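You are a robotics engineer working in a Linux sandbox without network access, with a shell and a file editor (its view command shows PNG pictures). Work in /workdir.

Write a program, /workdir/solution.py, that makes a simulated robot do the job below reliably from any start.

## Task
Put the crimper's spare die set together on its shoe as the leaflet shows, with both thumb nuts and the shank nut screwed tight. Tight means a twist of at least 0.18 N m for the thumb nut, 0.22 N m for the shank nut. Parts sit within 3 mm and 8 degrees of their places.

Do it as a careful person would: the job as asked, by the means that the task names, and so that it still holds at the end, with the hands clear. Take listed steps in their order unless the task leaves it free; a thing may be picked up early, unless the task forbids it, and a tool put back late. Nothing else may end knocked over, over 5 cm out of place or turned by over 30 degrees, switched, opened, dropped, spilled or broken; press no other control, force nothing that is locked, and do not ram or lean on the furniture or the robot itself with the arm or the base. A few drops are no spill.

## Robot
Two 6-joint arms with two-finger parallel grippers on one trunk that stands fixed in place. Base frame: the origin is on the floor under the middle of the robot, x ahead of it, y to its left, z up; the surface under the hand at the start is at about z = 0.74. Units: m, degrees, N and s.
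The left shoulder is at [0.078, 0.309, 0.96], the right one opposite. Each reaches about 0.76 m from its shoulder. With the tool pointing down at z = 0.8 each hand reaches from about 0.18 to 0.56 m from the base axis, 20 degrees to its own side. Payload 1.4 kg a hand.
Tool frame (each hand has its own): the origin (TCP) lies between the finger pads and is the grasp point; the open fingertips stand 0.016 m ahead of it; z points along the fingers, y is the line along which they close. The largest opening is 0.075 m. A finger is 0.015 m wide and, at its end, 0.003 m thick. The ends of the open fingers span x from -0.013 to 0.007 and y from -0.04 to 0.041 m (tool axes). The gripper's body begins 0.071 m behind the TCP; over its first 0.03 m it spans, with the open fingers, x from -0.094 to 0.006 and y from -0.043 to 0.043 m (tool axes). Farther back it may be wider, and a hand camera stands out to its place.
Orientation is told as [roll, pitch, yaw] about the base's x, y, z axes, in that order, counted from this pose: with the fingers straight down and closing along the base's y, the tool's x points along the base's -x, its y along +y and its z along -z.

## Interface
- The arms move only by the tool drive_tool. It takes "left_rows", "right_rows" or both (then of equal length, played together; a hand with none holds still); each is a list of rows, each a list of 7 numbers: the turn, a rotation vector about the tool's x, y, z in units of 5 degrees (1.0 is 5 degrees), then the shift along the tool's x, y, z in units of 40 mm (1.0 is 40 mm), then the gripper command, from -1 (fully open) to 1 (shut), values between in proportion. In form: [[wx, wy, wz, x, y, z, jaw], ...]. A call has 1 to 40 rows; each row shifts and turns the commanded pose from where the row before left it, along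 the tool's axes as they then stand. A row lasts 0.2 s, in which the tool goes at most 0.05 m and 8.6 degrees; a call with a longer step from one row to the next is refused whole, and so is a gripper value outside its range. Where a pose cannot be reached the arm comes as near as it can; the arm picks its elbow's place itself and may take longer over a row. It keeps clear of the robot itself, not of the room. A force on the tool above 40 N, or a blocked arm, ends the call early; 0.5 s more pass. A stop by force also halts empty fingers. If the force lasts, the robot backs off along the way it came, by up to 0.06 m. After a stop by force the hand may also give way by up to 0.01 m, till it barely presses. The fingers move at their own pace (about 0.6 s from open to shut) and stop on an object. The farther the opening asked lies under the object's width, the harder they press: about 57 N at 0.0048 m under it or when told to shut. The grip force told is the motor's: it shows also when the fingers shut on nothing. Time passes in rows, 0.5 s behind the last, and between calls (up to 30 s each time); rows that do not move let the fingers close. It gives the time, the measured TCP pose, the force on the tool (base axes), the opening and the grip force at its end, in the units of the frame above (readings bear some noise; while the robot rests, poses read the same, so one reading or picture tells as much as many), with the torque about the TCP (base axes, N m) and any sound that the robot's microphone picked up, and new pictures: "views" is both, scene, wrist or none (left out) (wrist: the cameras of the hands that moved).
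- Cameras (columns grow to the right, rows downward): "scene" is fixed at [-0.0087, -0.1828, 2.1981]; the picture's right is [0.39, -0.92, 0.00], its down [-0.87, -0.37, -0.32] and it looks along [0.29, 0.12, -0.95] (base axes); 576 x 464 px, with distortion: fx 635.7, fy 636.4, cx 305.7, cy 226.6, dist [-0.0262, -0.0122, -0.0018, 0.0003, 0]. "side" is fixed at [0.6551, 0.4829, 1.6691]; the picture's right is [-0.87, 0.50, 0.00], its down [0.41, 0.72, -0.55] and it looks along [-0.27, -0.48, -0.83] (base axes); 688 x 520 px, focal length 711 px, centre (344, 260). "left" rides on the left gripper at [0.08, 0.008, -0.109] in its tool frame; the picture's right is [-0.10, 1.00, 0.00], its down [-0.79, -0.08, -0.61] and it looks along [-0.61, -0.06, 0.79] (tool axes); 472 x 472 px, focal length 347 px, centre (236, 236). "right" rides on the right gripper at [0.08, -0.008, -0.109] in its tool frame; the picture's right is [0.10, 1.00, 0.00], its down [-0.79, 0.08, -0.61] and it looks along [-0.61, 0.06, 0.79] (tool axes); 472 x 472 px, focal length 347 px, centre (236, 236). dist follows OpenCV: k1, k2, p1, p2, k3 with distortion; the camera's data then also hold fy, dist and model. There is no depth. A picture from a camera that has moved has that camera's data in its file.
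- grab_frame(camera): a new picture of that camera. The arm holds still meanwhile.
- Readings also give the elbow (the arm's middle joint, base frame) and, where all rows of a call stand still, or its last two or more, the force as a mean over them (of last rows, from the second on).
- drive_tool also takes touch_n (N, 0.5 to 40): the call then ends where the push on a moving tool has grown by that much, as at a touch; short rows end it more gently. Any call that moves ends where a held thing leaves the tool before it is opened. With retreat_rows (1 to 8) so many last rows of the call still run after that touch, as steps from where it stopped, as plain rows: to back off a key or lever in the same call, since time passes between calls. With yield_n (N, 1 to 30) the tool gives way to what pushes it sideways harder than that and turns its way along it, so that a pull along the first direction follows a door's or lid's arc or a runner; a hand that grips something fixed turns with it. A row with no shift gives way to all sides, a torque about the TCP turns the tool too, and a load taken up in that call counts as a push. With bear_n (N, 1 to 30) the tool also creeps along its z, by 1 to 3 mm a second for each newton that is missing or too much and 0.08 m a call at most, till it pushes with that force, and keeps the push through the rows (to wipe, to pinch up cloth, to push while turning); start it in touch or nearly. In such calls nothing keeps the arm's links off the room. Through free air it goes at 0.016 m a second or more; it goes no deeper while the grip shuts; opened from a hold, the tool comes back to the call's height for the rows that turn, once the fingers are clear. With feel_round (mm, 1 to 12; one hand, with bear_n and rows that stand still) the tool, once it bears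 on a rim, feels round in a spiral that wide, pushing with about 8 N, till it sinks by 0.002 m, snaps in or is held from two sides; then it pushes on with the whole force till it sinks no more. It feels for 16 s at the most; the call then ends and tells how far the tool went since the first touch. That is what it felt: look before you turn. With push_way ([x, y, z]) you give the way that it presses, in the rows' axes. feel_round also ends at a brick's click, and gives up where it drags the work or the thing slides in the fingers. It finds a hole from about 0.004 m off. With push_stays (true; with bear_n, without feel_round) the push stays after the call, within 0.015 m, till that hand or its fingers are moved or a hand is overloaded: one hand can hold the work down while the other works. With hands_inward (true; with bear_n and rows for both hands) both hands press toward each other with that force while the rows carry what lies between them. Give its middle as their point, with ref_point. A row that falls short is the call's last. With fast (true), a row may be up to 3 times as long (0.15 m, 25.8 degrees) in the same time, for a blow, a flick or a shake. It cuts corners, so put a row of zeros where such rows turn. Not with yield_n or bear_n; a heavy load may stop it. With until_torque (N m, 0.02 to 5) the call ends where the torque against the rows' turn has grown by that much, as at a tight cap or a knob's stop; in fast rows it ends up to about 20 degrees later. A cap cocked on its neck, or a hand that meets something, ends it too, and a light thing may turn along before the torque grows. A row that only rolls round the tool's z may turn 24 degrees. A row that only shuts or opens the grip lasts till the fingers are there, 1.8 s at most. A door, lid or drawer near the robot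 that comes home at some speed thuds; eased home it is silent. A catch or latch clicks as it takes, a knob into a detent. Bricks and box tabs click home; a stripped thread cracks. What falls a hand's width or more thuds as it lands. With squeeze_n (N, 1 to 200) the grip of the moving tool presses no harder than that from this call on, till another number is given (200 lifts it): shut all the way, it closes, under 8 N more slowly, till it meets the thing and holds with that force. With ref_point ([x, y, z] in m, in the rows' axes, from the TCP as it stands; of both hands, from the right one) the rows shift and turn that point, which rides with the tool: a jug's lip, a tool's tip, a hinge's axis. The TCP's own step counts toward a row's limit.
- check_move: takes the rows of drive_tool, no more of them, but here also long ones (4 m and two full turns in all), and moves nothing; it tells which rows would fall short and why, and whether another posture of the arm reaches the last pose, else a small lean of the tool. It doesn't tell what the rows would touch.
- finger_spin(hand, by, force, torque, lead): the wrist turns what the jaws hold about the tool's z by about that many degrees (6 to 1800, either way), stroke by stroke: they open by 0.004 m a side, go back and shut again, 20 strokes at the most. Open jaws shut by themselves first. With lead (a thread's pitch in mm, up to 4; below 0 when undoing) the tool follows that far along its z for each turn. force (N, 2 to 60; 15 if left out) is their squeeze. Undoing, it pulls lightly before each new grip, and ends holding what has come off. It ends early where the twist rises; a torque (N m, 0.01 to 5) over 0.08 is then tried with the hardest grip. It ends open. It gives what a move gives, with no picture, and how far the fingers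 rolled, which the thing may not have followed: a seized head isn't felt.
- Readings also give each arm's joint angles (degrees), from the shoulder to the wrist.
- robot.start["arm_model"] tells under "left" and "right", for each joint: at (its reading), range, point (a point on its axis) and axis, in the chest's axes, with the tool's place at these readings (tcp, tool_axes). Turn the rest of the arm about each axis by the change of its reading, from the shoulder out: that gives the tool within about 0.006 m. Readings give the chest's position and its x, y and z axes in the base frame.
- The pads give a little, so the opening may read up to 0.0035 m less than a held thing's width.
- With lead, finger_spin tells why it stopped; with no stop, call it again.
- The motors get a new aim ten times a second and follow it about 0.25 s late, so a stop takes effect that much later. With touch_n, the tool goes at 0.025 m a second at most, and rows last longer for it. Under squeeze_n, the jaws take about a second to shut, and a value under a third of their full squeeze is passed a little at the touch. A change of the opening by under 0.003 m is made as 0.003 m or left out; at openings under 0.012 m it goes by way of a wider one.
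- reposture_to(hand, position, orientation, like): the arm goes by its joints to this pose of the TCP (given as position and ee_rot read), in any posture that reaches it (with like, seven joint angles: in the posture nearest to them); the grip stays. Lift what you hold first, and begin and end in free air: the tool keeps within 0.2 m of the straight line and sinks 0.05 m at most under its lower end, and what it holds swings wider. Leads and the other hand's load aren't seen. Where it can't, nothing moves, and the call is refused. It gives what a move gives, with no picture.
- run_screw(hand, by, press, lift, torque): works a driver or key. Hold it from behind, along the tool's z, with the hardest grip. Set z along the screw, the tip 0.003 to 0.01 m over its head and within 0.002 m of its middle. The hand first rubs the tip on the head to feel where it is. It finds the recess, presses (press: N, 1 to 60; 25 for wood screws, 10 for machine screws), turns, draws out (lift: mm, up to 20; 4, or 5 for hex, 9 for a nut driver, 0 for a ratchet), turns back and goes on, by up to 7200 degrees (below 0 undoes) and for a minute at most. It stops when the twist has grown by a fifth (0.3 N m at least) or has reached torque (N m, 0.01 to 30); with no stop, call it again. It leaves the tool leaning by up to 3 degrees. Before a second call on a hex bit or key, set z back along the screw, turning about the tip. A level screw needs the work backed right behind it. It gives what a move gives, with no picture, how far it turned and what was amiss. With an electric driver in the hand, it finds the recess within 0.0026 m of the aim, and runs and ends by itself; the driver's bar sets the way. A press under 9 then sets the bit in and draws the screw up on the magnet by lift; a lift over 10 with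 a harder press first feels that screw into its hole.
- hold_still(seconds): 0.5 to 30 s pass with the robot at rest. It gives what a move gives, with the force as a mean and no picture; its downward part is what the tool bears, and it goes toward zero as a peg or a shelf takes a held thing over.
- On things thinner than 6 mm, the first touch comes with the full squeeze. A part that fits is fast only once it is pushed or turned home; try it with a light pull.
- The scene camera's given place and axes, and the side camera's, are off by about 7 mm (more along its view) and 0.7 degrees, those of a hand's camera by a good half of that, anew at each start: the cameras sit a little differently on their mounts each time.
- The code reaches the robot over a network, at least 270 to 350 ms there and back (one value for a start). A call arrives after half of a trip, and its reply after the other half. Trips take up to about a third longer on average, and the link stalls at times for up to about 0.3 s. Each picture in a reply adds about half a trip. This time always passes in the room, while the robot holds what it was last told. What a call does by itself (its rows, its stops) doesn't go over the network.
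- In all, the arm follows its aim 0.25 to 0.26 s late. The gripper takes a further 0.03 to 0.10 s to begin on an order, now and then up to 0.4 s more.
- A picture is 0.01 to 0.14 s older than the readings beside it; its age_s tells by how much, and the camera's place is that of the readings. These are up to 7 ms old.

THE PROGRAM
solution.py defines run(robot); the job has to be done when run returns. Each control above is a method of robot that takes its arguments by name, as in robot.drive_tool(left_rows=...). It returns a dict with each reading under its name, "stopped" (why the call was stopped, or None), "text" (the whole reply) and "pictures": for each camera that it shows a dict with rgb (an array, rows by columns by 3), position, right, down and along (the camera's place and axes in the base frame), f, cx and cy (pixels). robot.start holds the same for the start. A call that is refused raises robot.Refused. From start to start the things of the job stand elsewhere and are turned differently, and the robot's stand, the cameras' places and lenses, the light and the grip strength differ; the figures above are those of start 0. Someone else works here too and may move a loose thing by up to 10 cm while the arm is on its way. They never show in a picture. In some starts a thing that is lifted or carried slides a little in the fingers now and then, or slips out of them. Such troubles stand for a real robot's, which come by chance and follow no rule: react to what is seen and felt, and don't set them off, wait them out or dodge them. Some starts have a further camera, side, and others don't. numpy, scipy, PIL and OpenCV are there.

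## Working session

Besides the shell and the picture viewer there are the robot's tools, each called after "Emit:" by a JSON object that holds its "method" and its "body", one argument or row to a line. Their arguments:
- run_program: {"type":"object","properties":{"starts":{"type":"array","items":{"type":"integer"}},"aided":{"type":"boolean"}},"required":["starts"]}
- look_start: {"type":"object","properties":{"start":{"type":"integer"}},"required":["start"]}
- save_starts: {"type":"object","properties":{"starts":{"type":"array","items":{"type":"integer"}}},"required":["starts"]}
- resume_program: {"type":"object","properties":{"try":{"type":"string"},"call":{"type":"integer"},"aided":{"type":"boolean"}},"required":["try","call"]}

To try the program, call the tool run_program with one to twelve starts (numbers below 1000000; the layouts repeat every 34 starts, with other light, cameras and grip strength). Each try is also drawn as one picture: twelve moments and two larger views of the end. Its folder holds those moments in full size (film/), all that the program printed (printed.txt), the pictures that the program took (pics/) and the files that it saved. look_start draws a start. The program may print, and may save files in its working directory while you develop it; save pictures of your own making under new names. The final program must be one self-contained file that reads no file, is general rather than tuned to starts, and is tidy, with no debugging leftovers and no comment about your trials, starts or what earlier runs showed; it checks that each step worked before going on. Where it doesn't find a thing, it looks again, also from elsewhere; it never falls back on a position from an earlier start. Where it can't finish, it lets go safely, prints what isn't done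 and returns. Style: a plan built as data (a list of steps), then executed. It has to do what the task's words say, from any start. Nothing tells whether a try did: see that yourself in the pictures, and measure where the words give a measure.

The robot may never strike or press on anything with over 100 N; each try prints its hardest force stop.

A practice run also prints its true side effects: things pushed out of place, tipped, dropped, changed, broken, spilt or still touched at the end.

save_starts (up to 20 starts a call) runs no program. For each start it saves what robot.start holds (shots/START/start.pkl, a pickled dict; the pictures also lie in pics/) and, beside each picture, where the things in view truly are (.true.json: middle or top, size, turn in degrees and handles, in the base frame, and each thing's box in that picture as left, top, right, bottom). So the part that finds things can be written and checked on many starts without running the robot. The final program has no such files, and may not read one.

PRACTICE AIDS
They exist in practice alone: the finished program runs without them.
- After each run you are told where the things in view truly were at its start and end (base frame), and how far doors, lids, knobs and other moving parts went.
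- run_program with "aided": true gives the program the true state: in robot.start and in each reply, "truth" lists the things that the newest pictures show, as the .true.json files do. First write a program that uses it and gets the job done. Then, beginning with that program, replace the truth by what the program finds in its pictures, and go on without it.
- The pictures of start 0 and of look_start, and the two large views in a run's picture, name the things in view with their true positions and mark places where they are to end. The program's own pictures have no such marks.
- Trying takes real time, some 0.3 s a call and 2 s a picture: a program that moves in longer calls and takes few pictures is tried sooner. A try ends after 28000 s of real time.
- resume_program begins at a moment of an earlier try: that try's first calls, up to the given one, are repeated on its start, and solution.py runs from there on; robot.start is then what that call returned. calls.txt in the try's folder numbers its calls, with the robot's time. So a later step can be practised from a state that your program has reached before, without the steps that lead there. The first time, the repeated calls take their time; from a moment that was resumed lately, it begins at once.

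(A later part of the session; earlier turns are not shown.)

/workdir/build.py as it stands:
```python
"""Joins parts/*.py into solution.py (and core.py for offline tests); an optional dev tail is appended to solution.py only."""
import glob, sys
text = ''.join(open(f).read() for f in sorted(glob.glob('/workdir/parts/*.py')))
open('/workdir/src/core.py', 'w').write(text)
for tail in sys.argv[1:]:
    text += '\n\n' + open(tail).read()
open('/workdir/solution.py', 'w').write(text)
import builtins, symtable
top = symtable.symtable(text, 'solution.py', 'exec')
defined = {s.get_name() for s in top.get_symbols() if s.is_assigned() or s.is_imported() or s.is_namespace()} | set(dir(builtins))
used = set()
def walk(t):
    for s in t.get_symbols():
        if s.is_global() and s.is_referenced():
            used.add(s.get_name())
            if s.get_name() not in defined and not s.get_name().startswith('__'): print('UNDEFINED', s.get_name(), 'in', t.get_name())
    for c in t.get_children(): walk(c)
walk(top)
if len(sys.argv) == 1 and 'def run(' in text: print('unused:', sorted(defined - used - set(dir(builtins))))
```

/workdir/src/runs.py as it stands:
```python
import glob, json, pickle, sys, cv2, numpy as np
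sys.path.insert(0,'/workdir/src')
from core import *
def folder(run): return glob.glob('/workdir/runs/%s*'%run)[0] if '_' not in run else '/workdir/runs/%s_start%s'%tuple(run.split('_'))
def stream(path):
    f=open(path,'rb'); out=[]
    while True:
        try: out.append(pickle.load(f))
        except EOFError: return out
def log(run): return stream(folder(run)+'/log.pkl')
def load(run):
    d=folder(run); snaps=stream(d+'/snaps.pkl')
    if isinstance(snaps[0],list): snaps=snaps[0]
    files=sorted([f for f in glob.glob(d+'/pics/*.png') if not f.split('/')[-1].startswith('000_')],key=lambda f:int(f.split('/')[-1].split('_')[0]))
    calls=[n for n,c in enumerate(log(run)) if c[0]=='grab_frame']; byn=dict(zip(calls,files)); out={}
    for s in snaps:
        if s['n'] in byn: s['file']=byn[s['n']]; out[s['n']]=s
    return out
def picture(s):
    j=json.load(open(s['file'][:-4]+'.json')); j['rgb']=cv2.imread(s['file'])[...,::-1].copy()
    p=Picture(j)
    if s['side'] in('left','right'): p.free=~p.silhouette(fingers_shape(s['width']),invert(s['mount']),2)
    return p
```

```bash
cd /workdir && cat parts/90_plan.py parts/65_finder.py; cat dev/hooks.py
```

```text
# ------------------------------------------------------------------ the job

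@dataclass
class Step:
    """Seat a part at a point (mm) of the shoe or the plate, and screw it tight if a torque (N m) is given."""
    task: str
    part: Kind
    on: Kind
    at: tuple
    entry: float
    sunk: float
    drops: tuple = (0,)
    play: float = 1.0
    torque: float = 0.0

    @property
    def T(self):
        return shifted(*np.array(self.at) * MM)


SIDES = (("left", -1), ("right", 1))
PLAN = [
    Step("die block in its pocket", BLOCK, SHOE, (0, DIE_LINE, 18), entry=6, sunk=2.5, play=0.7),
    *(Step(f"clamp on the {side} stud", CLAMP, SHOE, (sign * STUD_OFFSET, DIE_LINE, 24), entry=19, sunk=12, drops=(0, 8))
      for side, sign in SIDES),
    *(Step(f"thumb nut tight on the {side} stud", THUMB_NUT, SHOE, (sign * STUD_OFFSET, DIE_LINE, 34),
           entry=9, sunk=6.5, drops=(4.5,), torque=0.37) for side, sign in SIDES),
    Step("stop pin in the front hole", PIN, SHOE, (0, PIN_LINE, 11), entry=13, sunk=4, play=0.7),
    *(Step(f"pillar in the {side} hole", PILLAR, SHOE, (sign * PILLAR_OFFSET, DIE_LINE, 4), entry=20, sunk=4)
      for side, sign in SIDES),
    *(Step(f"spring over the {side} pillar", SPRING, SHOE, (sign * PILLAR_OFFSET, DIE_LINE, 24),
           entry=73, sunk=20, drops=(0, 10)) for side, sign in SIDES),
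    Step("punch plate on the pillars", PLATE, SHOE, (0, DIE_LINE, 69), entry=28, sunk=6),
    Step("punch through the boss", PUNCH, PLATE, (0, 0, -17), entry=37, sunk=5),
    Step("shank nut tight on the boss", SHANK_NUT, PLATE, (0, 0, 12), entry=18, sunk=9, drops=(6,), torque=0.55),
]


class Fitter(Worker):
    """Carries out the steps of the plan."""

    TRIES = 12
    upset = False

    def fetch_early(self):
        """Bring out a part that those before it in the plan would wall in; tells whether there is none."""
        world, ghosts, before = self.world, [], {}
        places = {SHOE: world.shoe.pose}
        for step in PLAN:
            before[step.part] = list(ghosts)
            places[step.part] = places[step.on] @ step.T
            ghosts.append(Thing(step.part, places[step.part]))
        self.search(None)
        for part in world.loose():
            if length(part.middle - world.shoe.middle) < 0.2 and walled_in(world, part, before[part.kind]):
                self.transfer(part, None)
                return False
        return True

    def sits(self, part, seat, above):
        """Whether a picture shows the part in its seat, at most above mm too high."""
        aside, height, angle = part.kind.miss(part.pose, seat.pose)
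        if aside < 6 and abs(height) < 15 and not part.match:
            self.inspect(part)
            aside, height, angle = part.kind.miss(part.pose, seat.pose)
        dev('sits', aside, height, angle)
        return aside < 2.5 and -2.5 < height < above and angle < 7.5

    def advance(self, step):
        """Bring a step one move nearer to its end; tells whether it is done."""
        seat = Seat(self.world.all(step.on)[0], step.T, step.entry, step.sunk, step.drops, step.play)
        self.search(step.part)
        parts = [part for part in self.world.loose() if part.kind is step.part]
        if not parts:
            raise Lost(f"the {step.part.name} is not to be found")
        part = min(parts, key=lambda part: length(part.middle - seat.pose[:3, 3]))
        if not self.sits(part, seat, step.sunk + 2 if step.torque else 2.5):
            self.transfer(part, seat)
            return False
        if step.torque:
            Screwer(self, part, seat).tighten(step.torque)
            if not self.sits(part, seat, 2.5):
                raise Trouble(f"the {step.part.name} is tight but not down")
        part.seated = True
        return True

    def persist(self, task, move):
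        """Make move after move until the task is done, recovering from those that fail."""
        trouble = Trouble("it does not come to an end")
        for _ in range(self.TRIES):
            try:
                if self.upset:
                    self.recover()
                    self.upset = False
                if move():
                    return
            except Lost:
                raise
            except (Trouble, self.world.robot.Refused) as error:
                self.upset, trouble = True, error
                self.world.mishaps += [(arm, arm.pose) for arm in self.busy]
                print(f"{task}: {error}")
        raise trouble


def run(robot):
    fitter, left = Fitter(robot), list(PLAN)
    try:
        fitter.survey()
        with suppress(Trouble, robot.Refused):
            fitter.persist("making room", fitter.fetch_early)
        while left:
            fitter.persist(left[0].task, partial(fitter.advance, left[0]))
            print("done:", left.pop(0).task)
    except (Trouble, robot.Refused) as error:
        print(f"Stopped, because {error}.  Not done: {'; '.join(step.task for step in left)}.")
    try:
        fitter.recover()
        fitter.park()
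    except (Trouble, robot.Refused) as error:
        print(f"The hands could not be put away, because {error}.")


# ------------------------------------------------------------------ finding things

@dataclass
class Find:
    """A thing fitted to a patch: score tells how much it explains, trust how well."""
    score: float
    trust: float
    kind: Kind
    T: np.ndarray
    covariance: np.ndarray
    match: Match


class Finder:
    """Tries the things that are not yet known on what is unexplained in one picture.

    A thorough finder also thinks of parts that have fallen over or onto the shoe.
    """

    BENCH = np.array([(0.15, -0.8), (1.0, 0.8)])

    def __init__(self, world, picture, camera, thorough=False):
        self.world, self.picture, self.camera, self.thorough = world, picture, camera, thorough
        self.mat = np.zeros(picture.free.shape, np.uint8)
        points = cv2.findNonZero(cv2.erode(picture.colours["mat"].astype(np.uint8), np.ones((9, 9))))
        if points is not None:
            cv2.fillConvexPoly(self.mat, cv2.convexHull(points), 1)

    @cached_property
    def taken(self):
        """The pixels along the shoe's edges, which are no sign of a part."""
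        return self.picture.drawn(SHOE.shape, invert(self.camera.pose) @ self.world.shoe.pose)

    def ground(self):
        return self.world.terrain(without=self.world.missing(FIXTURES + PARTS))

    def coloured(self, kind):
        return np.any([self.picture.colours[name] for name in kind.colours], axis=0)

    def unexplained(self):
        """The pixels that are neither the mat nor a known thing; a large thing explains only its own colour."""
        picture, back = self.picture, invert(self.camera.pose)
        odd = picture.free & ~picture.colours["mat"]
        for thing in self.world.things:
            shown = odd & picture.silhouette(thing.shape, back @ thing.pose, 3) if thing.known else np.False_
            if shown.any() and thing.kind in (HOLDER, BOARD, REST):
                shown &= np.linalg.norm(picture.tint - np.median(picture.tint[shown], axis=0), axis=2) < 0.17
            elif shown.any() and thing.kind in (SHOE, PLATE):
                shown &= self.coloured(thing.kind)
                if thing.kind is SHOE and self.thorough:
                    shown &= ~self.blots(back @ thing.pose)
            odd &= ~shown
        return odd

    def blots(self, T):
        """The pixels on the shoe's top that are much darker or brighter than the rest of it."""
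        top, light = self.picture.silhouette(SHOE_FACE, T) & self.picture.free, self.picture.image[..., 1] + 6
        return top & (abs(np.log(light / np.median(light[top]))) > 0.22) if top.any() else top

    def point(self, pixel, z):
        """Where the sight line through a pixel comes down to height z."""
        eye, way = self.camera.pose[:3, 3], self.camera.pose[:3, :3] @ self.picture.ray(pixel)
        return eye + way * (z - eye[2]) / min(way[2], -0.05)

    def scale(self, pixel):
        """What a pixel spans on the table."""
        return length(self.point(pixel, TABLE + 0.01) - self.camera.pose[:3, 3]) / self.picture.focal[0]

    def patches(self, odd):
        """The middles of the unexplained patches on the bench, as (pixel, radius in m), the largest first."""
        depth = cv2.distanceTransform(cv2.morphologyEx(odd * self.mat, cv2.MORPH_CLOSE, np.ones((3, 3))), cv2.DIST_L2, 5)
        patches = []
        while depth.max() >= 1.9:
            radius, pixel = cv2.minMaxLoc(depth)[1::2]
            point, scale = self.point(pixel, TABLE + 0.01), self.scale(pixel)
            if (self.BENCH[0] < point[:2]).all() and (point[:2] < self.BENCH[1]).all() and radius * scale > 3 * MM:
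                patches.append((np.array(pixel), radius * scale))
            cv2.circle(depth, pixel, int(1.6 * radius + 0.008 / scale), 0, -1)
        return patches

    def guesses(self, kind, pixel, terrain):
        """Poses in which a thing of this kind could rest so that it shows at pixel, and whether that is usual."""
        for number, rest in enumerate(kind.rests[:None if self.thorough else kind.usual]):
            middle, upright = apply(rest, kind.middle)[2], abs(rest[2, 2]) > 0.95
            near = np.linspace(self.point(pixel, TABLE + middle), self.point(pixel, TABLE + middle + 0.03), 6)
            levels = [TABLE, *terrain.height(near, 8).tolist()] if kind.pinches else [TABLE]
            if kind is PLATE:
                levels = [TABLE + 6 * MM]
            if kind in (SHOE, LEAFLET):
                yaws = range(-120, -60, 5)
            else:
                yaws = range(0, 180 if not kind.round else 1 if upright else 360, 10)
            for level, yaw in itertools.product({round(level / 0.004): level for level in levels}.values(), yaws):
                yield shifted(*self.point(pixel, level + middle)[:2], level) @ turned(Z, yaw) @ rest, number < kind.usual

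    def doubt(self, kind, T, terrain):
        """How far from T a thing may really be: on uneven ground it may lean."""
        if not kind.pinches:
            return spread((10, 10, 0.05), (0.02, 0.02, 4))
        if kind is PLATE:
            return recast(spread((8, 8, 6), (10, 5, 5)), T[:3, :3])
        corners = apply(T, kind.shape.corners)
        ground = terrain.height(np.vstack([corners, corners.mean(axis=0)]), 3)
        uneven = max(abs(ground - corners[:, 2].min())) > 2 * MM
        squat = np.ptp(corners[:, 2]) < 1.5 * kind.radius
        lean = 12 if uneven and squat else 0.4 if abs(T[2, 2]) > 0.99 else 4
        return spread((8, 8, 7 if uneven else 1), (lean, lean, 6))

    def possible(self, kind, T, terrain):
        """Whether a thing at T would neither hover nor stick in something else."""
        points = apply(T, kind.shape.points)
        lowest = (points[:, 2].min() - TABLE) / MM
        hovering = (points[:, 2] - terrain.height(points, 3)).min() > (22 if kind is PLATE else 5) * MM
        sticking = any(thing.shape.contains(apply(invert(thing.pose), points), 7 * MM).any()
                       for thing in self.world.things if thing.known and kind.pinches)
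        return lowest > -6 and not hovering and not sticking

    def judged(self, kind, T, usual, rough, odd, terrain):
        """A thing fitted near T and judged by its edges and by the patch it covers; None if it will not do."""
        picture, back, large = self.picture, invert(self.camera.pose), kind.large
        covariance = recast(self.doubt(kind, T, terrain), lever=-T[:3, :3] @ kind.middle)
        prior = (kind.shape, back @ T, recast(covariance, back[:3, :3]), self.world.in_front_of(kind.shape, back @ T, self.camera))
        match = picture.fit(*prior, rough.locate(*prior).T)
        framed = 0.2 if kind is LEAFLET else 0.5 if large else 0.85
        if (match.count < 40 or picture.framed(kind.shape, match.T) < framed
                or not self.possible(kind, self.camera.pose @ match.T, terrain)):
            return None
        pixel = length(apply(match.T, kind.middle)) / picture.focal[0] / MM
        inside = picture.silhouette(kind.shape, match.T) & picture.free
        around = picture.silhouette(kind.shape, match.T, int(7 / pixel) + 2) & ~picture.silhouette(kind.shape, match.T, 2)
        covered = (odd & self.coloured(kind))[inside].mean()
        bare = picture.colours["mat"][inside].mean() * (0.2 if kind.shiny else 1)
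        borrowed = 0 if large else self.taken[picture.drawn(kind.shape, match.T)].mean()
        trust = (match.support - (0.1 if large else 0.4) * odd[around].mean() - 0.5 * max(0, bare - 0.2)
                 - 2.5 * max(0, 0.27 - covered) - 0.6 * max(0, borrowed - 0.1) - (0 if usual else 0.04))
        score = (trust - 0.42) * match.count * min(kind.shape.spacing, 4) + (covered - bare) * inside.sum() * pixel ** 2 / 15
        return Find(score, trust, kind, T, covariance, match)

    def tried(self, kind, pixel, odd, terrain):
        """The best fits of one kind of thing near a pixel, begun in a picture so small that few guesses will do."""
        rough, size, back = self.picture, kind.radius / self.scale(pixel), invert(self.camera.pose)
        reward = (odd & self.coloured(kind)) - (0.2 if kind.shiny else 1.0) * self.picture.colours["mat"]
        while size > 34:
            rough, size, reward = rough.halved, size / 2, halve(reward)
        reward = (reward * 3 / size ** 2).astype(np.float32)
        slid = sorted((rough.slide(kind.shape, back @ T, int(0.8 * size) + 3, (), reward) + (T, usual)
                       for T, usual in self.guesses(kind, pixel, terrain)), key=lambda entry: -entry[0])
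        for _, moved, guess, usual in slid[:2] + [entry for entry in slid[2:] if entry[3]][:1]:
            place = apply(guess, kind.middle)
            T = shifted(*(self.point(self.picture.project(apply(moved, kind.middle)), place[2]) - place)) @ guess
            yield self.judged(kind, T, usual, rough, odd, terrain)

    def best(self, kinds, pixel, radius, odd, terrain):
        """The thing that best explains a patch."""
        disc = odd & (np.linalg.norm(np.indices(odd.shape).T - pixel[::-1], axis=2).T < radius / self.scale(pixel) + 3)
        finds = [find for kind in dict.fromkeys(kinds)
                 if self.coloured(kind)[disc].mean() > 0.3 and (0.1 if kind.large else 0.06) < radius / kind.radius < 1.1
                 and (kind.large or self.scale(pixel) < 1.1 * MM)
                 for find in self.tried(kind, pixel, odd, terrain) if find]
        return max(finds, key=lambda find: find.score, default=None)

    def note(self, thing, T, covariance, match):
        self.world.put(thing, T, covariance)
        self.world.filter.update(thing, self.camera, match)
        thing.match = match

    def discover_pillars(self):
        """Try the missing pillars in the holder's holes, where they mirror the wood too well to show as patches."""
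        world, back, doubt = self.world, invert(self.camera.pose), spread((3, 3, 2), 0.4)
        for holder, x, y in itertools.product(world.known([HOLDER]), (-45, 45), (-40, 40)):
            T = holder.pose @ shifted(x * MM, y * MM, 8 * MM)
            if world.missing([PILLAR]) and all(length(gap(other.pose, T)[:2]) > 0.02 for other in world.known([PILLAR])):
                match = self.picture.locate(PILLAR.shape, back @ T, recast(doubt, back[:3, :3]),
                                            world.in_front_of(PILLAR.shape, back @ T, self.camera))
                if match.count > 70 and match.support > 0.62 and match.T[2, 3] < 0.4:
                    dev_find(self, Find(0, match.support, PILLAR, T, doubt, match), True, 0)
                    self.note(world.missing([PILLAR])[0], T, doubt, match)

    def discover(self, kinds, trust):
        """Note the missing things of these kinds that fit with at least this trust."""
        if not self.world.missing(kinds):
            return
        odd, terrain = self.unexplained(), self.ground()
        for pixel, radius in self.patches(odd):
            missing = self.world.missing(kinds)
            find = missing and odd[pixel[1], pixel[0]] and self.best(kinds, pixel, radius, odd, terrain)
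            thing = find and next((thing for thing in missing if thing.kind is find.kind), None)
            if find: dev_find(self, find, thing, trust)
            if thing and find.trust > trust:
                self.note(thing, find.T, find.covariance, find.match)
                odd, terrain = self.unexplained(), self.ground()

    def discover_large(self):
        for kinds, trust in (((HOLDER, BOARD, CARTON), 0.7), ((HOLDER, BOARD, CARTON), 0.55), ((PLATE,), 0.6), ((REST,), 0.57)):
            self.discover([thing.kind for thing in self.world.missing(kinds)], trust)

    def leads(self):
        """The places of the small patches that are left unexplained."""
        return [self.point(pixel, TABLE + 0.015) for pixel, radius in self.patches(self.unexplained()) if radius < 0.08]
# ---- development hooks (never part of the final program)
import sys, pickle, time, traceback
sys.path.insert(0, '/workdir/src')
import show
np.set_printoptions(linewidth=220, suppress=True, precision=2)
LOG = open('dev.txt', 'w', buffering=1)
_print = print
def print(*a, **k):
    _print('\n[%d]' % Spy.me.n, *a, file=LOG)
    if not str(a[0]).startswith('done'): _print('[%d]' % Spy.me.n, *a, **k)
class Spy:
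    def __init__(s, robot):
        Spy.me = s; s._r = robot; s.start = robot.start; s.Refused = robot.Refused; s.n = 0; s.t = 0; s.log = open('log.pkl', 'wb'); pickle.dump(('start', {}, {k: v for k, v in robot.start.items() if k != 'pictures'}), s.log)
    def __getattr__(s, name):
        f = getattr(s._r, name)
        def call(**kw):
            r = f(**kw); s.n += 1; s.t = r.get('t', s.t)
            pickle.dump((name, kw, {k: v for k, v in r.items() if k != 'pictures'}), s.log); s.log.flush()
            odd = {k: v for k, v in r.items() if k not in ('t', 'text', 'pictures', 'truth', 'taken', 'stopped') and not k.endswith(('_position', '_ee_rot', '_contact_force', '_wrist_torque', '_width', '_grip_force', 'joint angles', '_elbow', 'mean force', 'z of')) and not k.startswith(('chest', 'stop'))}
            if r.get('stopped') or odd: _print('\n   !! call', s.n, name, (r.get('stopped') or '')[:90], odd, file=LOG)
            return r
        return call
SNAPS = []
def snapshot(world, picture, camera, side):
    back = invert(camera.pose); n = world.robot.n
    items = [(t.shape, back @ t.pose, (0, 255, 0) if t.match else (255, 0, 255) if t.known else (255, 0, 0), world.in_front_of(t.shape, back @ t.pose, camera, t)) for t in world.things if t.seen]
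    im = show.draw(picture, items, 2, flip=side != 'scene', text='%d %s' % (n, side))
    cv2.imwrite('ov_%04d.jpg' % n, im[..., ::-1], [1, 80])
    snap = dict(n=n, side=side, camera=camera.pose, mount=camera.T, width=next((a.width for a in world.arms if a.side == side), 0), things=[(t.kind.name, t.known, t.pose, t.match.support if t.match else None) for t in world.things], seated=[t.seated for t in world.things], held=[t.parent not in (None, world.shoe) for t in world.things])
    with open('snaps.pkl', 'ab') as f: pickle.dump(snap, f)
_look = World.look
def look_and_draw(self, arm):
    before = [t.known for t in self.things]
    picture = _look(self, arm); snapshot(self, picture, arm.camera, arm.side)
    for t, k in zip(self.things, before):
        if k and not t.known: dev('\n[%d] FORGOT' % self.robot.n, t.kind.name)
    return picture
World.look = look_and_draw
_discover = Finder.discover
def discover_and_draw(self, kinds, support):
    before = [t.known for t in self.world.things]; _discover(self, kinds, support)
    if before != [t.known for t in self.world.things]:
        snapshot(self.world, self.picture, self.camera, next((a.side for a in self.world.arms if a.camera is self.camera), 'scene'))
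Finder.discover = discover_and_draw
U6 = np.repeat([MM, DEG], 3)
def dev(tag, *a):
    _print(tag, *[('%.1f' % x if isinstance(x, float) else np.round(x, 1) if isinstance(x, np.ndarray) else x) for x in a], end='; ', file=LOG)
def dev_find(finder, find, thing, trust):
    T = finder.camera.pose @ find.match.T
    if find.trust > trust - 0.07: _print('\n[%d] %s %s %.2f/%.2f at %s tilt %.0f' % (Spy.me.n, 'FOUND' if thing and find.trust > trust else 'weak ' if thing else 'extra', find.kind.name, find.trust, find.match.support, np.round(apply(T, find.kind.middle), 3).tolist(), np.degrees(np.arccos(np.clip(T[2, 2], -1, 1)))), end=' ', file=LOG)
def dev_plan(w, part, hold, direct):
    arm = hold.arm
    if arm.held: dev('\n[%d] place' % Spy.me.n, 'direct' if direct else 'via', 'cost', float(hold.cost), 'drop', hold.drop, 'width', arm.width / MM, 'slid', gap(part.T, w.nominal) / U6)
    else:
        tool = part.pose @ hold.turn @ hold.grip.T; w.nominal = invert(hold.grip.T)
        dev('\n[%d] t=%d PICK' % (Spy.me.n, Spy.me.t), part.kind.name, arm.side, 'direct' if direct else 'via', 'tilt %.0f' % (np.arctan2(-tool[2, 0], -tool[2, 2]) / DEG), 'cost', float(hold.cost), 'opening', hold.opening / MM)
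_run = run
PROFILE = False
cv2.setNumThreads(1)
def run(robot):
    import cProfile; t = time.process_time(); pr = cProfile.Profile() if PROFILE else None
    if pr: pr.enable()
    _run(Spy(robot)); _print('cpu %.0f' % (time.process_time() - t))
    if pr: pr.dump_stats('prof')
```

```bash
cd /workdir && cat tmp/b1.py; cat tmp/p1.py; grep -l "body" runs/0[23]*/dev.txt
```

```text
import sys; sys.path.insert(0,'/workdir/src')
from runs import *
np.set_printoptions(linewidth=220, suppress=True, precision=3)
for d in sorted(glob.glob('/workdir/runs/0*_start*')):
    try: L=stream(d+'/log.pkl')
    except Exception: continue
    for n,c in enumerate(L):
        if len(c)<3 or not isinstance(c[2],dict): continue
        for k,v in c[2].items():
            if 'out of reach' in k and 'body' in str(v):
                side=k.split()[0]; T=read_pose(c[2],side); q=inverse(side,T)
                print(d[-12:],n,side,str(v)[:110],'\n   q',np.degrees(q).round(), 'tcp',T[:3,3],'pts',chain(side,q)[1][2:5].tolist().__repr__()[:0],chain(side,q)[1][2:5].ravel(),'cam',apply(T,np.array([.08,0,-.109])))
"""kinematic dry run of the whole plan with the real Fitter logic; args: layouts [v] [fetch]"""
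import sys,re; sys.path.insert(0,'/workdir/src')
from harness import *
import multiprocessing as mp
V='v' in sys.argv
def tilt(T): return np.arctan2(-T[2,0],-T[2,2])/DEG
def one(i):
    cv2.setNumThreads(1)
    f,w=layout(i); t0=time.process_time(); S=dict(txt='',bad=False); out=[]
    core.dev_plan=lambda *a:None; w.robot.Refused=KeyError
    f.search=f.recover=lambda *a:None; f.inspect=lambda p:None
    def pick(part,hold):
        S['txt']+=' [%s%s %s %.0f/%.1f'%(part.kind.name[:7],' w%.0f'%hold.grip.pinch.width if len(part.kind.pinches)>1 else '',hold.arm.side[0],tilt(part.pose@hold.turn@hold.grip.T),hold.cost); S['bad']|=hold.cost>6
        w.filter.attach(part,hold.arm.joints,invert(hold.grip.T),spread(.3,.1)); hold.arm.held=part; hold.arm.pinch=hold.grip.pinch
    def place(seat,hold):
        part=hold.arm.held; hold.arm.held=None
        S['txt']+='>%s%.0f/%.1f]'%('' if seat.entry else 'T',tilt(seat.pose@hold.turn@hold.grip.T),hold.cost); S['bad']|=hold.cost>6 or (not seat.entry and part.kind not in (SHANK_NUT,))
        w.put(part,seat.pose@hold.turn,spread(.3,.1))
    f.pick,f.place=pick,place
    def tighten(s,t): S['txt']+=' screw %s t%d %d'%(s.arm.side[0],s.tilt,s.first-s.last); S['bad']|=s.first-s.last<70
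    Screwer.tighten=tighten
    def pr(*a): S['txt']+=' !!'+str(a[0]); S['bad']=True
    core.print=pr
    for name,move in [('fetch',f.fetch_early)]+[(s.part.name,partial(f.advance,s)) for s in PLAN if 'fetch' not in sys.argv]:
        S.update(txt='',bad=False)
        try: f.persist('',move)
        except Trouble as e: S['txt']+=' FAILED'; S['bad']=True; out.append('   %s:%s'%(name,S['txt'][:300])); break
        if S['bad'] or V or name=='fetch' and S['txt']: out.append('   %s:%s'%(name,S['txt']))
    return '%d shoe %s cpu %.0f\n'%(i,w.shoe.pose[:2,3].round(3).tolist(),time.process_time()-t0)+'\n'.join(out)
if __name__=='__main__':
    for r in mp.Pool(2).imap(one,[int(a) for a in sys.argv[1:] if a.isdigit()] or range(34)): print(r.rstrip(),flush=True)
runs/032_start8/dev.txt
runs/033_start103/dev.txt
runs/034_start1/dev.txt
```

```bash
cd /workdir && cat tmp/lg.py; cat tmp/ed.py; cat src/harness.py; cat src/runs.py; cat dev/glide.py; cat tmp/g1.py
```

```text
import sys,re,glob
d=glob.glob('/workdir/runs/%s_start%s'%tuple(sys.argv[1].split('_')))[0]
t=open(d+'/dev.txt').read(); t=re.sub(r"\n   !! call \d+ \w+  \{'stops so far[^}]*\}\n",'',t); t=re.sub(r'\n+','\n',t); t=re.sub(r'\[ +','[',t); t=re.sub(r' +',' ',t)
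t=re.sub(r'; the commanded pose[ a-z]*','',t).replace('(the readings are from after the stop)','')
t=re.sub(r"\n !! call (\d+) drive_tool stopped in row (\d+) \(\w+ hand\): the torque grew[^\n]*\n",r' T\2 ',t)
t=re.sub(r'; ([wu]) -?[\d.]+ (-?\d+)\.\d',r' \1\2',t)
a,b=(int(sys.argv[2]),int(sys.argv[3])) if len(sys.argv)>3 else (0,10**9); w=int(sys.argv[4]) if len(sys.argv)>4 else 400; n=0
skip=sys.argv[5] if len(sys.argv)>5 else None
for l in t.split('\n'):
    m=re.match(r'\[(\d+)\]| !! call (\d+)',l)
    if m: n=int(m.group(1) or m.group(2))
    if a<=n<=b and not (skip and re.match(skip,l)): print(l[:w])
def sub(f,a,b):
    f='/workdir/'+f if '/' in f else __import__('glob').glob('/workdir/parts/%s*'%f)[0]
    s=open(f).read(); assert s.count(a)==1,(f,s.count(a),a); open(f,'w').write(s.replace(a,b))
import sys, pickle, json, glob, time
sys.path.insert(0,'/workdir/src')
import core, runs, show
from core import *
core.dev=core.dev_find=lambda *a,**k:None
NAMES={'die block':'die block','die clamp':'clamp','guide pillar':'pillar','die spring':'spring','strip stop pin':'stop pin','punch plate':'punch plate','curling punch':'punch','thumb nut':'thumb nut','shank nut':'shank nut','pin holder':'holder','die parts board':'board','plate rest':'rest','box of die springs':'carton','leaflet':'leaflet'}
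class R: pass
_starts={}
def start(i):
    i%=34
    if i not in _starts: _starts[i]=pickle.load(open(f'/workdir/shots/{i}/start.pkl','rb'))
    return _starts[i]
def truth(i):
    out=[]
    for f in sorted(glob.glob(f'/workdir/shots/{i%34}/pics/*.true.json')):
        for t in json.load(open(f))['things']:
            if t['name'] in NAMES and not any(o['name']==NAMES[t['name']] and length(np.subtract(o['centre'],t['centre']))<0.003 for o in out):
                out.append(dict(t,name=NAMES[t['name']]))
    return out
def world(i,s=None,keep=lambda name:True):
    r=R(); r.start=start(i); w=World(r)
    if s is None: return w
    for t,(name,known,T,sup) in zip(w.things,s['things']):
        if known and keep(name): w.put(t,T,spread(.3,.1))
    w.filter.attach(w.scene,None,s['camera'],spread(.3,.05))
    return w
RUNS19=[1,4,5,6,8,13,21,22,27,29,31,33]
KINDS={k.name:k for k in FIXTURES+PARTS}
_al={}
def aligned(i,run='019'):
    """truth moved into the run's own frame (rigid fit on board, holder)"""
    if (i,run) not in _al:
        S=runs.load('%s_%d'%(run,i)); s=S[max(S)]; tr=truth(i); A=[];B=[]
        for name,known,T,sup in s['things']:
            ts=[t for t in tr if t['name']==name]
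            if known and ts and name in('board','holder','rest'): A.append(ts[0]['centre'][:2]); B.append(T[:2,3])
        A,B=np.array(A),np.array(B); a,b=A-A.mean(0),B-B.mean(0)
        th=np.arctan2((a[:,0]*b[:,1]-a[:,1]*b[:,0]).sum(),(a*b).sum()+1e-9); Rm=rotation(Z*th)[:2,:2]
        _al[i,run]=[dict(t,centre=[*(Rm@(t['centre'][:2]-A.mean(0))+B.mean(0)),t['centre'][2]]) for t in tr]
    return _al[i,run]
_W={}
def layout(i):
    """the world of a layout as a survey found it (tmp/worlds.pkl)"""
    if not _W: _W.update(pickle.load(open('/workdir/tmp/worlds.pkl','rb')))
    r=R(); r.start=start(i); f=Fitter(r); w=f.world; f.margin=20
    for t,(name,known,T) in zip(w.things,_W[i%34]):
        if known: w.put(t,T,spread(.3,.1))
    return f,w
import glob, json, pickle, sys, cv2, numpy as np
sys.path.insert(0,'/workdir/src')
from core import *
def folder(run): return glob.glob('/workdir/runs/%s*'%run)[0] if '_' not in run else '/workdir/runs/%s_start%s'%tuple(run.split('_'))
def stream(path):
    f=open(path,'rb'); out=[]
    while True:
        try: out.append(pickle.load(f))
        except EOFError: return out
def log(run): return stream(folder(run)+'/log.pkl')
def load(run):
    d=folder(run); snaps=stream(d+'/snaps.pkl')
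    if isinstance(snaps[0],list): snaps=snaps[0]
    files=sorted([f for f in glob.glob(d+'/pics/*.png') if not f.split('/')[-1].startswith('000_')],key=lambda f:int(f.split('/')[-1].split('_')[0]))
    calls=[n for n,c in enumerate(log(run)) if c[0]=='grab_frame']; byn=dict(zip(calls,files)); out={}
    for s in snaps:
        if s['n'] in byn: s['file']=byn[s['n']]; out[s['n']]=s
    return out
def picture(s):
    j=json.load(open(s['file'][:-4]+'.json')); j['rgb']=cv2.imread(s['file'])[...,::-1].copy()
    p=Picture(j)
    if s['side'] in('left','right'): p.free=~p.silhouette(fingers_shape(s['width']),invert(s['mount']),2)
    return p
def _run(robot):
    f = Fitter(robot); left, right = f.world.arms; rng = np.random.default_rng(1); out = []
    f.world.terrain = lambda *a, **k: Terrain([]); f.margin = 20
    f.park(besides=left); arm = left; arm.make_sure()
    def glide(T, pace, pauses, learn):
        def move(path, pace, l=0.0):
            arm.drive(arm.rows(path, pace) + arm.pause(pauses))
            arm.trim = np.clip(arm.trim + l * (arm.goal - arm.joints.reading), -2.5 * DEG, 2.5 * DEG)
            return gap(arm.pose, forward(arm.side, path[-1]))[:3] / MM
        stage = lambda above: arm.reach(raised(T, above)) - f.SWING * above
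        arm.trim = np.zeros(6); arm.move([arm.reach(raised(T, 60)) + rng.normal(size=6) * 2 * DEG]); arm.move([arm.reach(raised(T, 24))])
        a = move([stage(20), stage(13)], pace * 1.25, learn[0]); b = move([stage(6)], pace, learn[1]); c = move([stage(0)], pace)
        n = robot.n; f.centre(arm, lambda: T, 1.0); d = gap(arm.pose, T)[:3] / MM
        return np.r_[a, b, c, d, robot.n - n]
    for k in range(12):
        q = np.array([rng.uniform(-25, 0), 0, (34, 37, 42, 75)[k % 4], 0, rng.uniform(-35, 35), rng.uniform(-80, 80)]) * DEG
        q[1] = (64 if k % 4 < 3 else 35) * DEG + rng.normal() * DEG; q[3] = rng.uniform(150, 170) * DEG - q[1] - q[2]
        T = forward('left', q)
        if T[2, 3] < 0.84: T = forward('left', q - np.array([0, (0.84 - T[2, 3]) / 0.55, 0, 0, 0, 0]))
        for v, variant in enumerate(((0.4, 1, (0.6, 0.5)), (0.4, 5, (0.6, 0.5)), (0.06, 1, (0.6, 0.5)), (0.06, 1, (0.0, 0.8)), (0.06, 3, (0.8, 0.8)))):
            try: out.append(np.r_[k % 4, v, glide(T, *variant)])
            except Trouble as e: dev('skip', k, str(e))
    np.save('glide.npy', out)
    # the robot's body
    home = pose(tool_axes(0, 10), (0.4, 0.05, 0.9)); arm.move([arm.reach(home)]); probes = []
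    while len(probes) < 500:
        T = pose(tool_axes(rng.uniform(-180, 120), rng.uniform(-45, 55)), (rng.uniform(0.19, 0.36), rng.uniform(-0.3, 0.15), rng.uniform(0.76, 0.92)))
        q = arm.solve(T, 3)
        if q is None or q[0] > -45 * DEG: continue
        step = gap(T, arm.command); back = arm.command[:3, :3].T
        r = robot.check_move(left_rows=[[*(back @ step[3:] / DEG / 5).tolist(), *(back @ step[:3] / 0.04).tolist(), -1]])
        probes.append((q, r['text']))
    pickle.dump(probes, open('probes.pkl', 'wb'))
import sys; sys.path.insert(0,'/workdir/src')
from runs import *
import re,collections
np.set_printoptions(linewidth=220, suppress=True, precision=1)
d=folder(sys.argv[1]); G=np.load(d+'/glide.npy'); print(G.shape, open(d+'/dev.txt').read()[:300])
for k in range(4):
    for v in sorted(set(G[:,1])):
        s=G[(G[:,0]==k)&(G[:,1]==v)]
        if len(s): print(k,int(v),' | '.join('%s %s %s %s n%d'%(*['%.1f/%+.1f'%(np.hypot(*r[i:i+2]),r[i+2]) for i in (2,5,8,11)],r[14]) for r in s))
try: P=pickle.load(open(d+'/probes.pkl','rb'))
except Exception: sys.exit()
print(collections.Counter(re.sub(r'-?[\d.]+','#',t)[:260] for q,t in P).most_common(6))
```

```bash
cd /workdir && python build.py dev/hooks.py && python tmp/b1.py; python tmp/lg.py 033_103 | grep -n -B3 -A3 body | head -40
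```

```text
s/017_start0 305 left row 1 (row 1: the arm would meet the robot's body; short by 0.003 m and 1.0 degrees) 
   q [-64.  26. 123. -12.   2.  -8.] tcp [ 0.254 -0.099  0.809] pts  [ 0.12   0.176  1.196  0.198  0.018  1.016  0.22  -0.027  0.961] cam [0.183 0.013 0.836]
s/032_start8 837 left row 1 (row 1: the arm would meet the robot's body; short by 0.004 m and 0.0 degrees) 
   q [-70.  59.  69.  77.  28.  44.] tcp [ 0.279 -0.003  0.819] pts  [ 0.143  0.068  1.096  0.221 -0.148  0.992  0.21  -0.119  0.925] cam [ 0.278 -0.004  0.954]
s/032_start8 846 left row 1 (row 1: the arm would meet the robot's body; short by 0.005 m and 0.0 degrees) 
   q [-70.  58.  69.  77.  28.  44.] tcp [ 0.28  -0.002  0.821] pts  [ 0.143  0.069  1.098  0.22  -0.147  0.995  0.21  -0.118  0.928] cam [ 0.278 -0.003  0.957]
033_start103 97 left row 1 (row 1: the arm would meet the robot's body; short by 0.006 m and 0.0 degrees) 
   q [-73.  60.  50.  75.   3. 103.] tcp [ 0.251 -0.154  0.825] pts  [ 0.132  0.062  1.091  0.205 -0.178  1.063  0.203 -0.172  0.99 ] cam [ 0.329 -0.159  0.936]
033_start103 103 left row 17 (row 17: the arm would meet the robot's body; short by 0.004 m and 0.0 degrees) 
   q [-73.  60.  50.  74.   2. 103.] tcp [ 0.251 -0.156  0.824] pts  [ 0.133  0.062  1.092  0.206 -0.178  1.062  0.204 -0.172  0.988] cam [ 0.329 -0.16   0.934]
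033_start103 109 left row 19 (row 19: the arm would meet the robot's body; short by 0.015 m and 0.0 degrees) 
   q [-73.  59.  52.  73.   2. 103.] tcp [ 0.252 -0.156  0.824] pts  [ 0.132  0.064  1.095  0.206 -0.175  1.063  0.204 -0.171  0.989] cam [ 0.329 -0.159  0.935]
033_start103 115 left row 19 (row 19: the arm would meet the robot's body; short by 0.014 m and 0.0 degrees) 
   q [-73.  58.  54.  71.   2. 103.] tcp [ 0.251 -0.155  0.824] pts  [ 0.132  0.066  1.099  0.205 -0.172  1.063  0.204 -0.168  0.989] cam [ 0.329 -0.157  0.935]
033_start103 121 left row 19 (row 19: the arm would meet the robot's body; short by 0.016 m and 0.0 degrees) 
   q [-73.  58.  54.  71.   2. 103.] tcp [ 0.252 -0.157  0.824] pts  [ 0.132  0.066  1.099  0.206 -0.172  1.063  0.205 -0.169  0.989] cam [ 0.33  -0.158  0.935]
033_start103 127 left row 19 (row 19: the arm would meet the robot's body; short by 0.015 m and 0.0 degrees) 
   q [-73.  58.  55.  70.   2. 104.] tcp [ 0.252 -0.156  0.824] pts  [ 0.132  0.068  1.101  0.206 -0.17   1.064  0.205 -0.167  0.99 ] cam [ 0.33  -0.157  0.935]
033_start103 133 left row 19 (row 19: the arm would meet the robot's body; short by 0.015 m and 0.0 degrees) 
   q [-73.  58.  54.  70.   2. 103.] tcp [ 0.251 -0.155  0.823] pts  [ 0.132  0.067  1.1    0.206 -0.171  1.062  0.205 -0.168  0.988] cam [ 0.329 -0.156  0.933]
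033_start103 139 left row 19 (row 19: the arm would meet the robot's body; short by 0.015 m and 0.0 degrees) 
   q [-73.  58.  56.  69.   2. 104.] tcp [ 0.253 -0.155  0.821] pts  [ 0.133  0.068  1.102  0.207 -0.169  1.06   0.206 -0.166  0.986] cam [ 0.331 -0.156  0.931]
033_start103 145 left row 19 (row 19: the arm would meet the robot's body; short by 0.014 m and 0.0 degrees) 
   q [-73.  58.  56.  69.   2. 104.] tcp [ 0.252 -0.155  0.821] pts  [ 0.133  0.068  1.102  0.207 -0.169  1.06   0.206 -0.166  0.986] cam [ 0.331 -0.155  0.931]
033_start103 153 left row 1 (row 1: the arm would meet the robot's body; short by 0.006 m and 0.0 degrees) 
   q [-70.  63.  50.  73.  -9. 106.] tcp [ 0.247 -0.158  0.799] pts  [ 0.148  0.062  1.082  0.235 -0.172  1.044  0.233 -0.166  0.971] cam [ 0.345 -0.154  0.893]
033_start103 160 left row 19 (row 19: the arm would meet the robot's body; short by 0.016 m and 0.0 degrees) 
   q [-73.  56.  58.  68.   1. 104.] tcp [ 0.252 -0.155  0.821] pts  [ 0.132  0.071  1.106  0.207 -0.166  1.061  0.206 -0.163  0.987] cam [ 0.33  -0.154  0.931]
033_start103 168 left row 1 (row 1: the arm would meet the robot's body; short by 0.006 m and 0.0 degrees) 
   q [-70.  62.  50.  73.  -9. 106.] tcp [ 0.247 -0.158  0.799] pts  [ 0.149  0.062  1.082  0.236 -0.171  1.044  0.234 -0.165  0.97 ] cam [ 0.345 -0.154  0.892]
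26-[91] done: clamp on the left stud
27-sits 269.3 -24.8 86.8; 
28-[94] t=231 PICK clamp left direct tilt 0 cost 2.1 opening 46.0; 
29: !! call 97 drive_tool {'left hand out of reach, approached as far as the arm can': "row 1 (row 1: the arm would meet the robot's body; short by 0.006 m and 0.0 degrees)"}
30-[97] clamp on the right stud: the left arm stopped: out of reach
31-sits 269.5 -24.2 86.8; 
32-[102] t=258 PICK clamp left direct tilt 0 cost 4.1 opening 46.0; 
33: !! call 103 drive_tool {'left hand out of reach, approached as far as the arm can': "row 17 (row 17: the arm would meet the robot's body; short by 0.004 m and 0.0 degrees)"}
34-[103] clamp on the right stud: the left arm stopped: out of reach
35-sits 269.8 -23.2 86.8; 
36-[108] t=275 PICK clamp left direct tilt 0 cost 6.2 opening 46.0; 
37: !! call 109 drive_tool {'left hand out of reach, approached as far as the arm can': "row 19 (row 19: the arm would meet the robot's body; short by 0.015 m and 0.0 degrees)"}
38-[109] clamp on the right stud: the left arm stopped: out of reach
39-sits 269.8 -23.2 86.8; 
40-[114] t=292 PICK clamp left direct tilt 0 cost 7.9 opening 46.0; 
41: !! call 115 drive_tool {'left hand out of reach, approached as far as the arm can': "row 19 (row 19: the arm would meet the robot's body; short by 0.014 m and 0.0 degrees)"}
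42-[115] clamp on the right stud: the left arm stopped: out of reach
43-sits 269.8 -23.2 86.9; 
44-[120] t=309 PICK clamp left direct tilt 0 cost 9.9 opening 46.0; 
45: !! call 121 drive_tool {'left hand out of reach, approached as far as the arm can': "row 19 (row 19: the arm would meet the robot's body; short by 0.016 m and 0.0 degrees)"}
46-[121] clamp on the right stud: the left arm stopped: out of reach
47-sits 269.9 -23.2 86.9; 
48-[126] t=326 PICK clamp left direct tilt 0 cost 12.0 opening 46.0; 
49: !! call 127 drive_tool {'left hand out of reach, approached as far as the arm can': "row 19 (row 19: the arm would meet the robot's body; short by 0.015 m and 0.0 degrees)"}
50-[127] clamp on the right stud: the left arm stopped: out of reach
51-sits 269.9 -23.2 86.9; 
52-[132] t=344 PICK clamp left direct tilt 0 cost 14.0 opening 46.0; 
53: !! call 133 drive_tool {'left hand out of reach, approached as far as the arm can': "row 19 (row 19: the arm would meet the robot's body; short by 0.015 m and 0.0 degrees)"}
54-[133] clamp on the right stud: the left arm stopped: out of reach
55-sits 269.9 -23.2 86.9; 
56-[138] t=361 PICK clamp left direct tilt 1 cost 16.1 opening 46.0; 
57: !! call 139 drive_tool {'left hand out of reach, approached as far as the arm can': "row 19 (row 19: the arm would meet the robot's body; short by 0.015 m and 0.0 degrees)"}
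58-[139] clamp on the right stud: the left arm stopped: out of reach
59-sits 269.9 -23.2 86.9; 
60-[144] t=379 PICK clamp left direct tilt 1 cost 18.3 opening 46.0; 
61: !! call 145 drive_tool {'left hand out of reach, approached as far as the arm can': "row 19 (row 19: the arm would meet the robot's body; short by 0.014 m and 0.0 degrees)"}
62-[145] clamp on the right stud: the left arm stopped: out of reach
63-sits 269.9 -23.2 86.9; 
64-[150] t=396 PICK clamp left direct tilt 11 cost 20.2 opening 46.0; 
65: !! call 153 drive_tool {'left hand out of reach, approached as far as the arm can': "row 1 (row 1: the arm would meet the robot's body; short by 0.006 m and 0.0 degrees)"}
```

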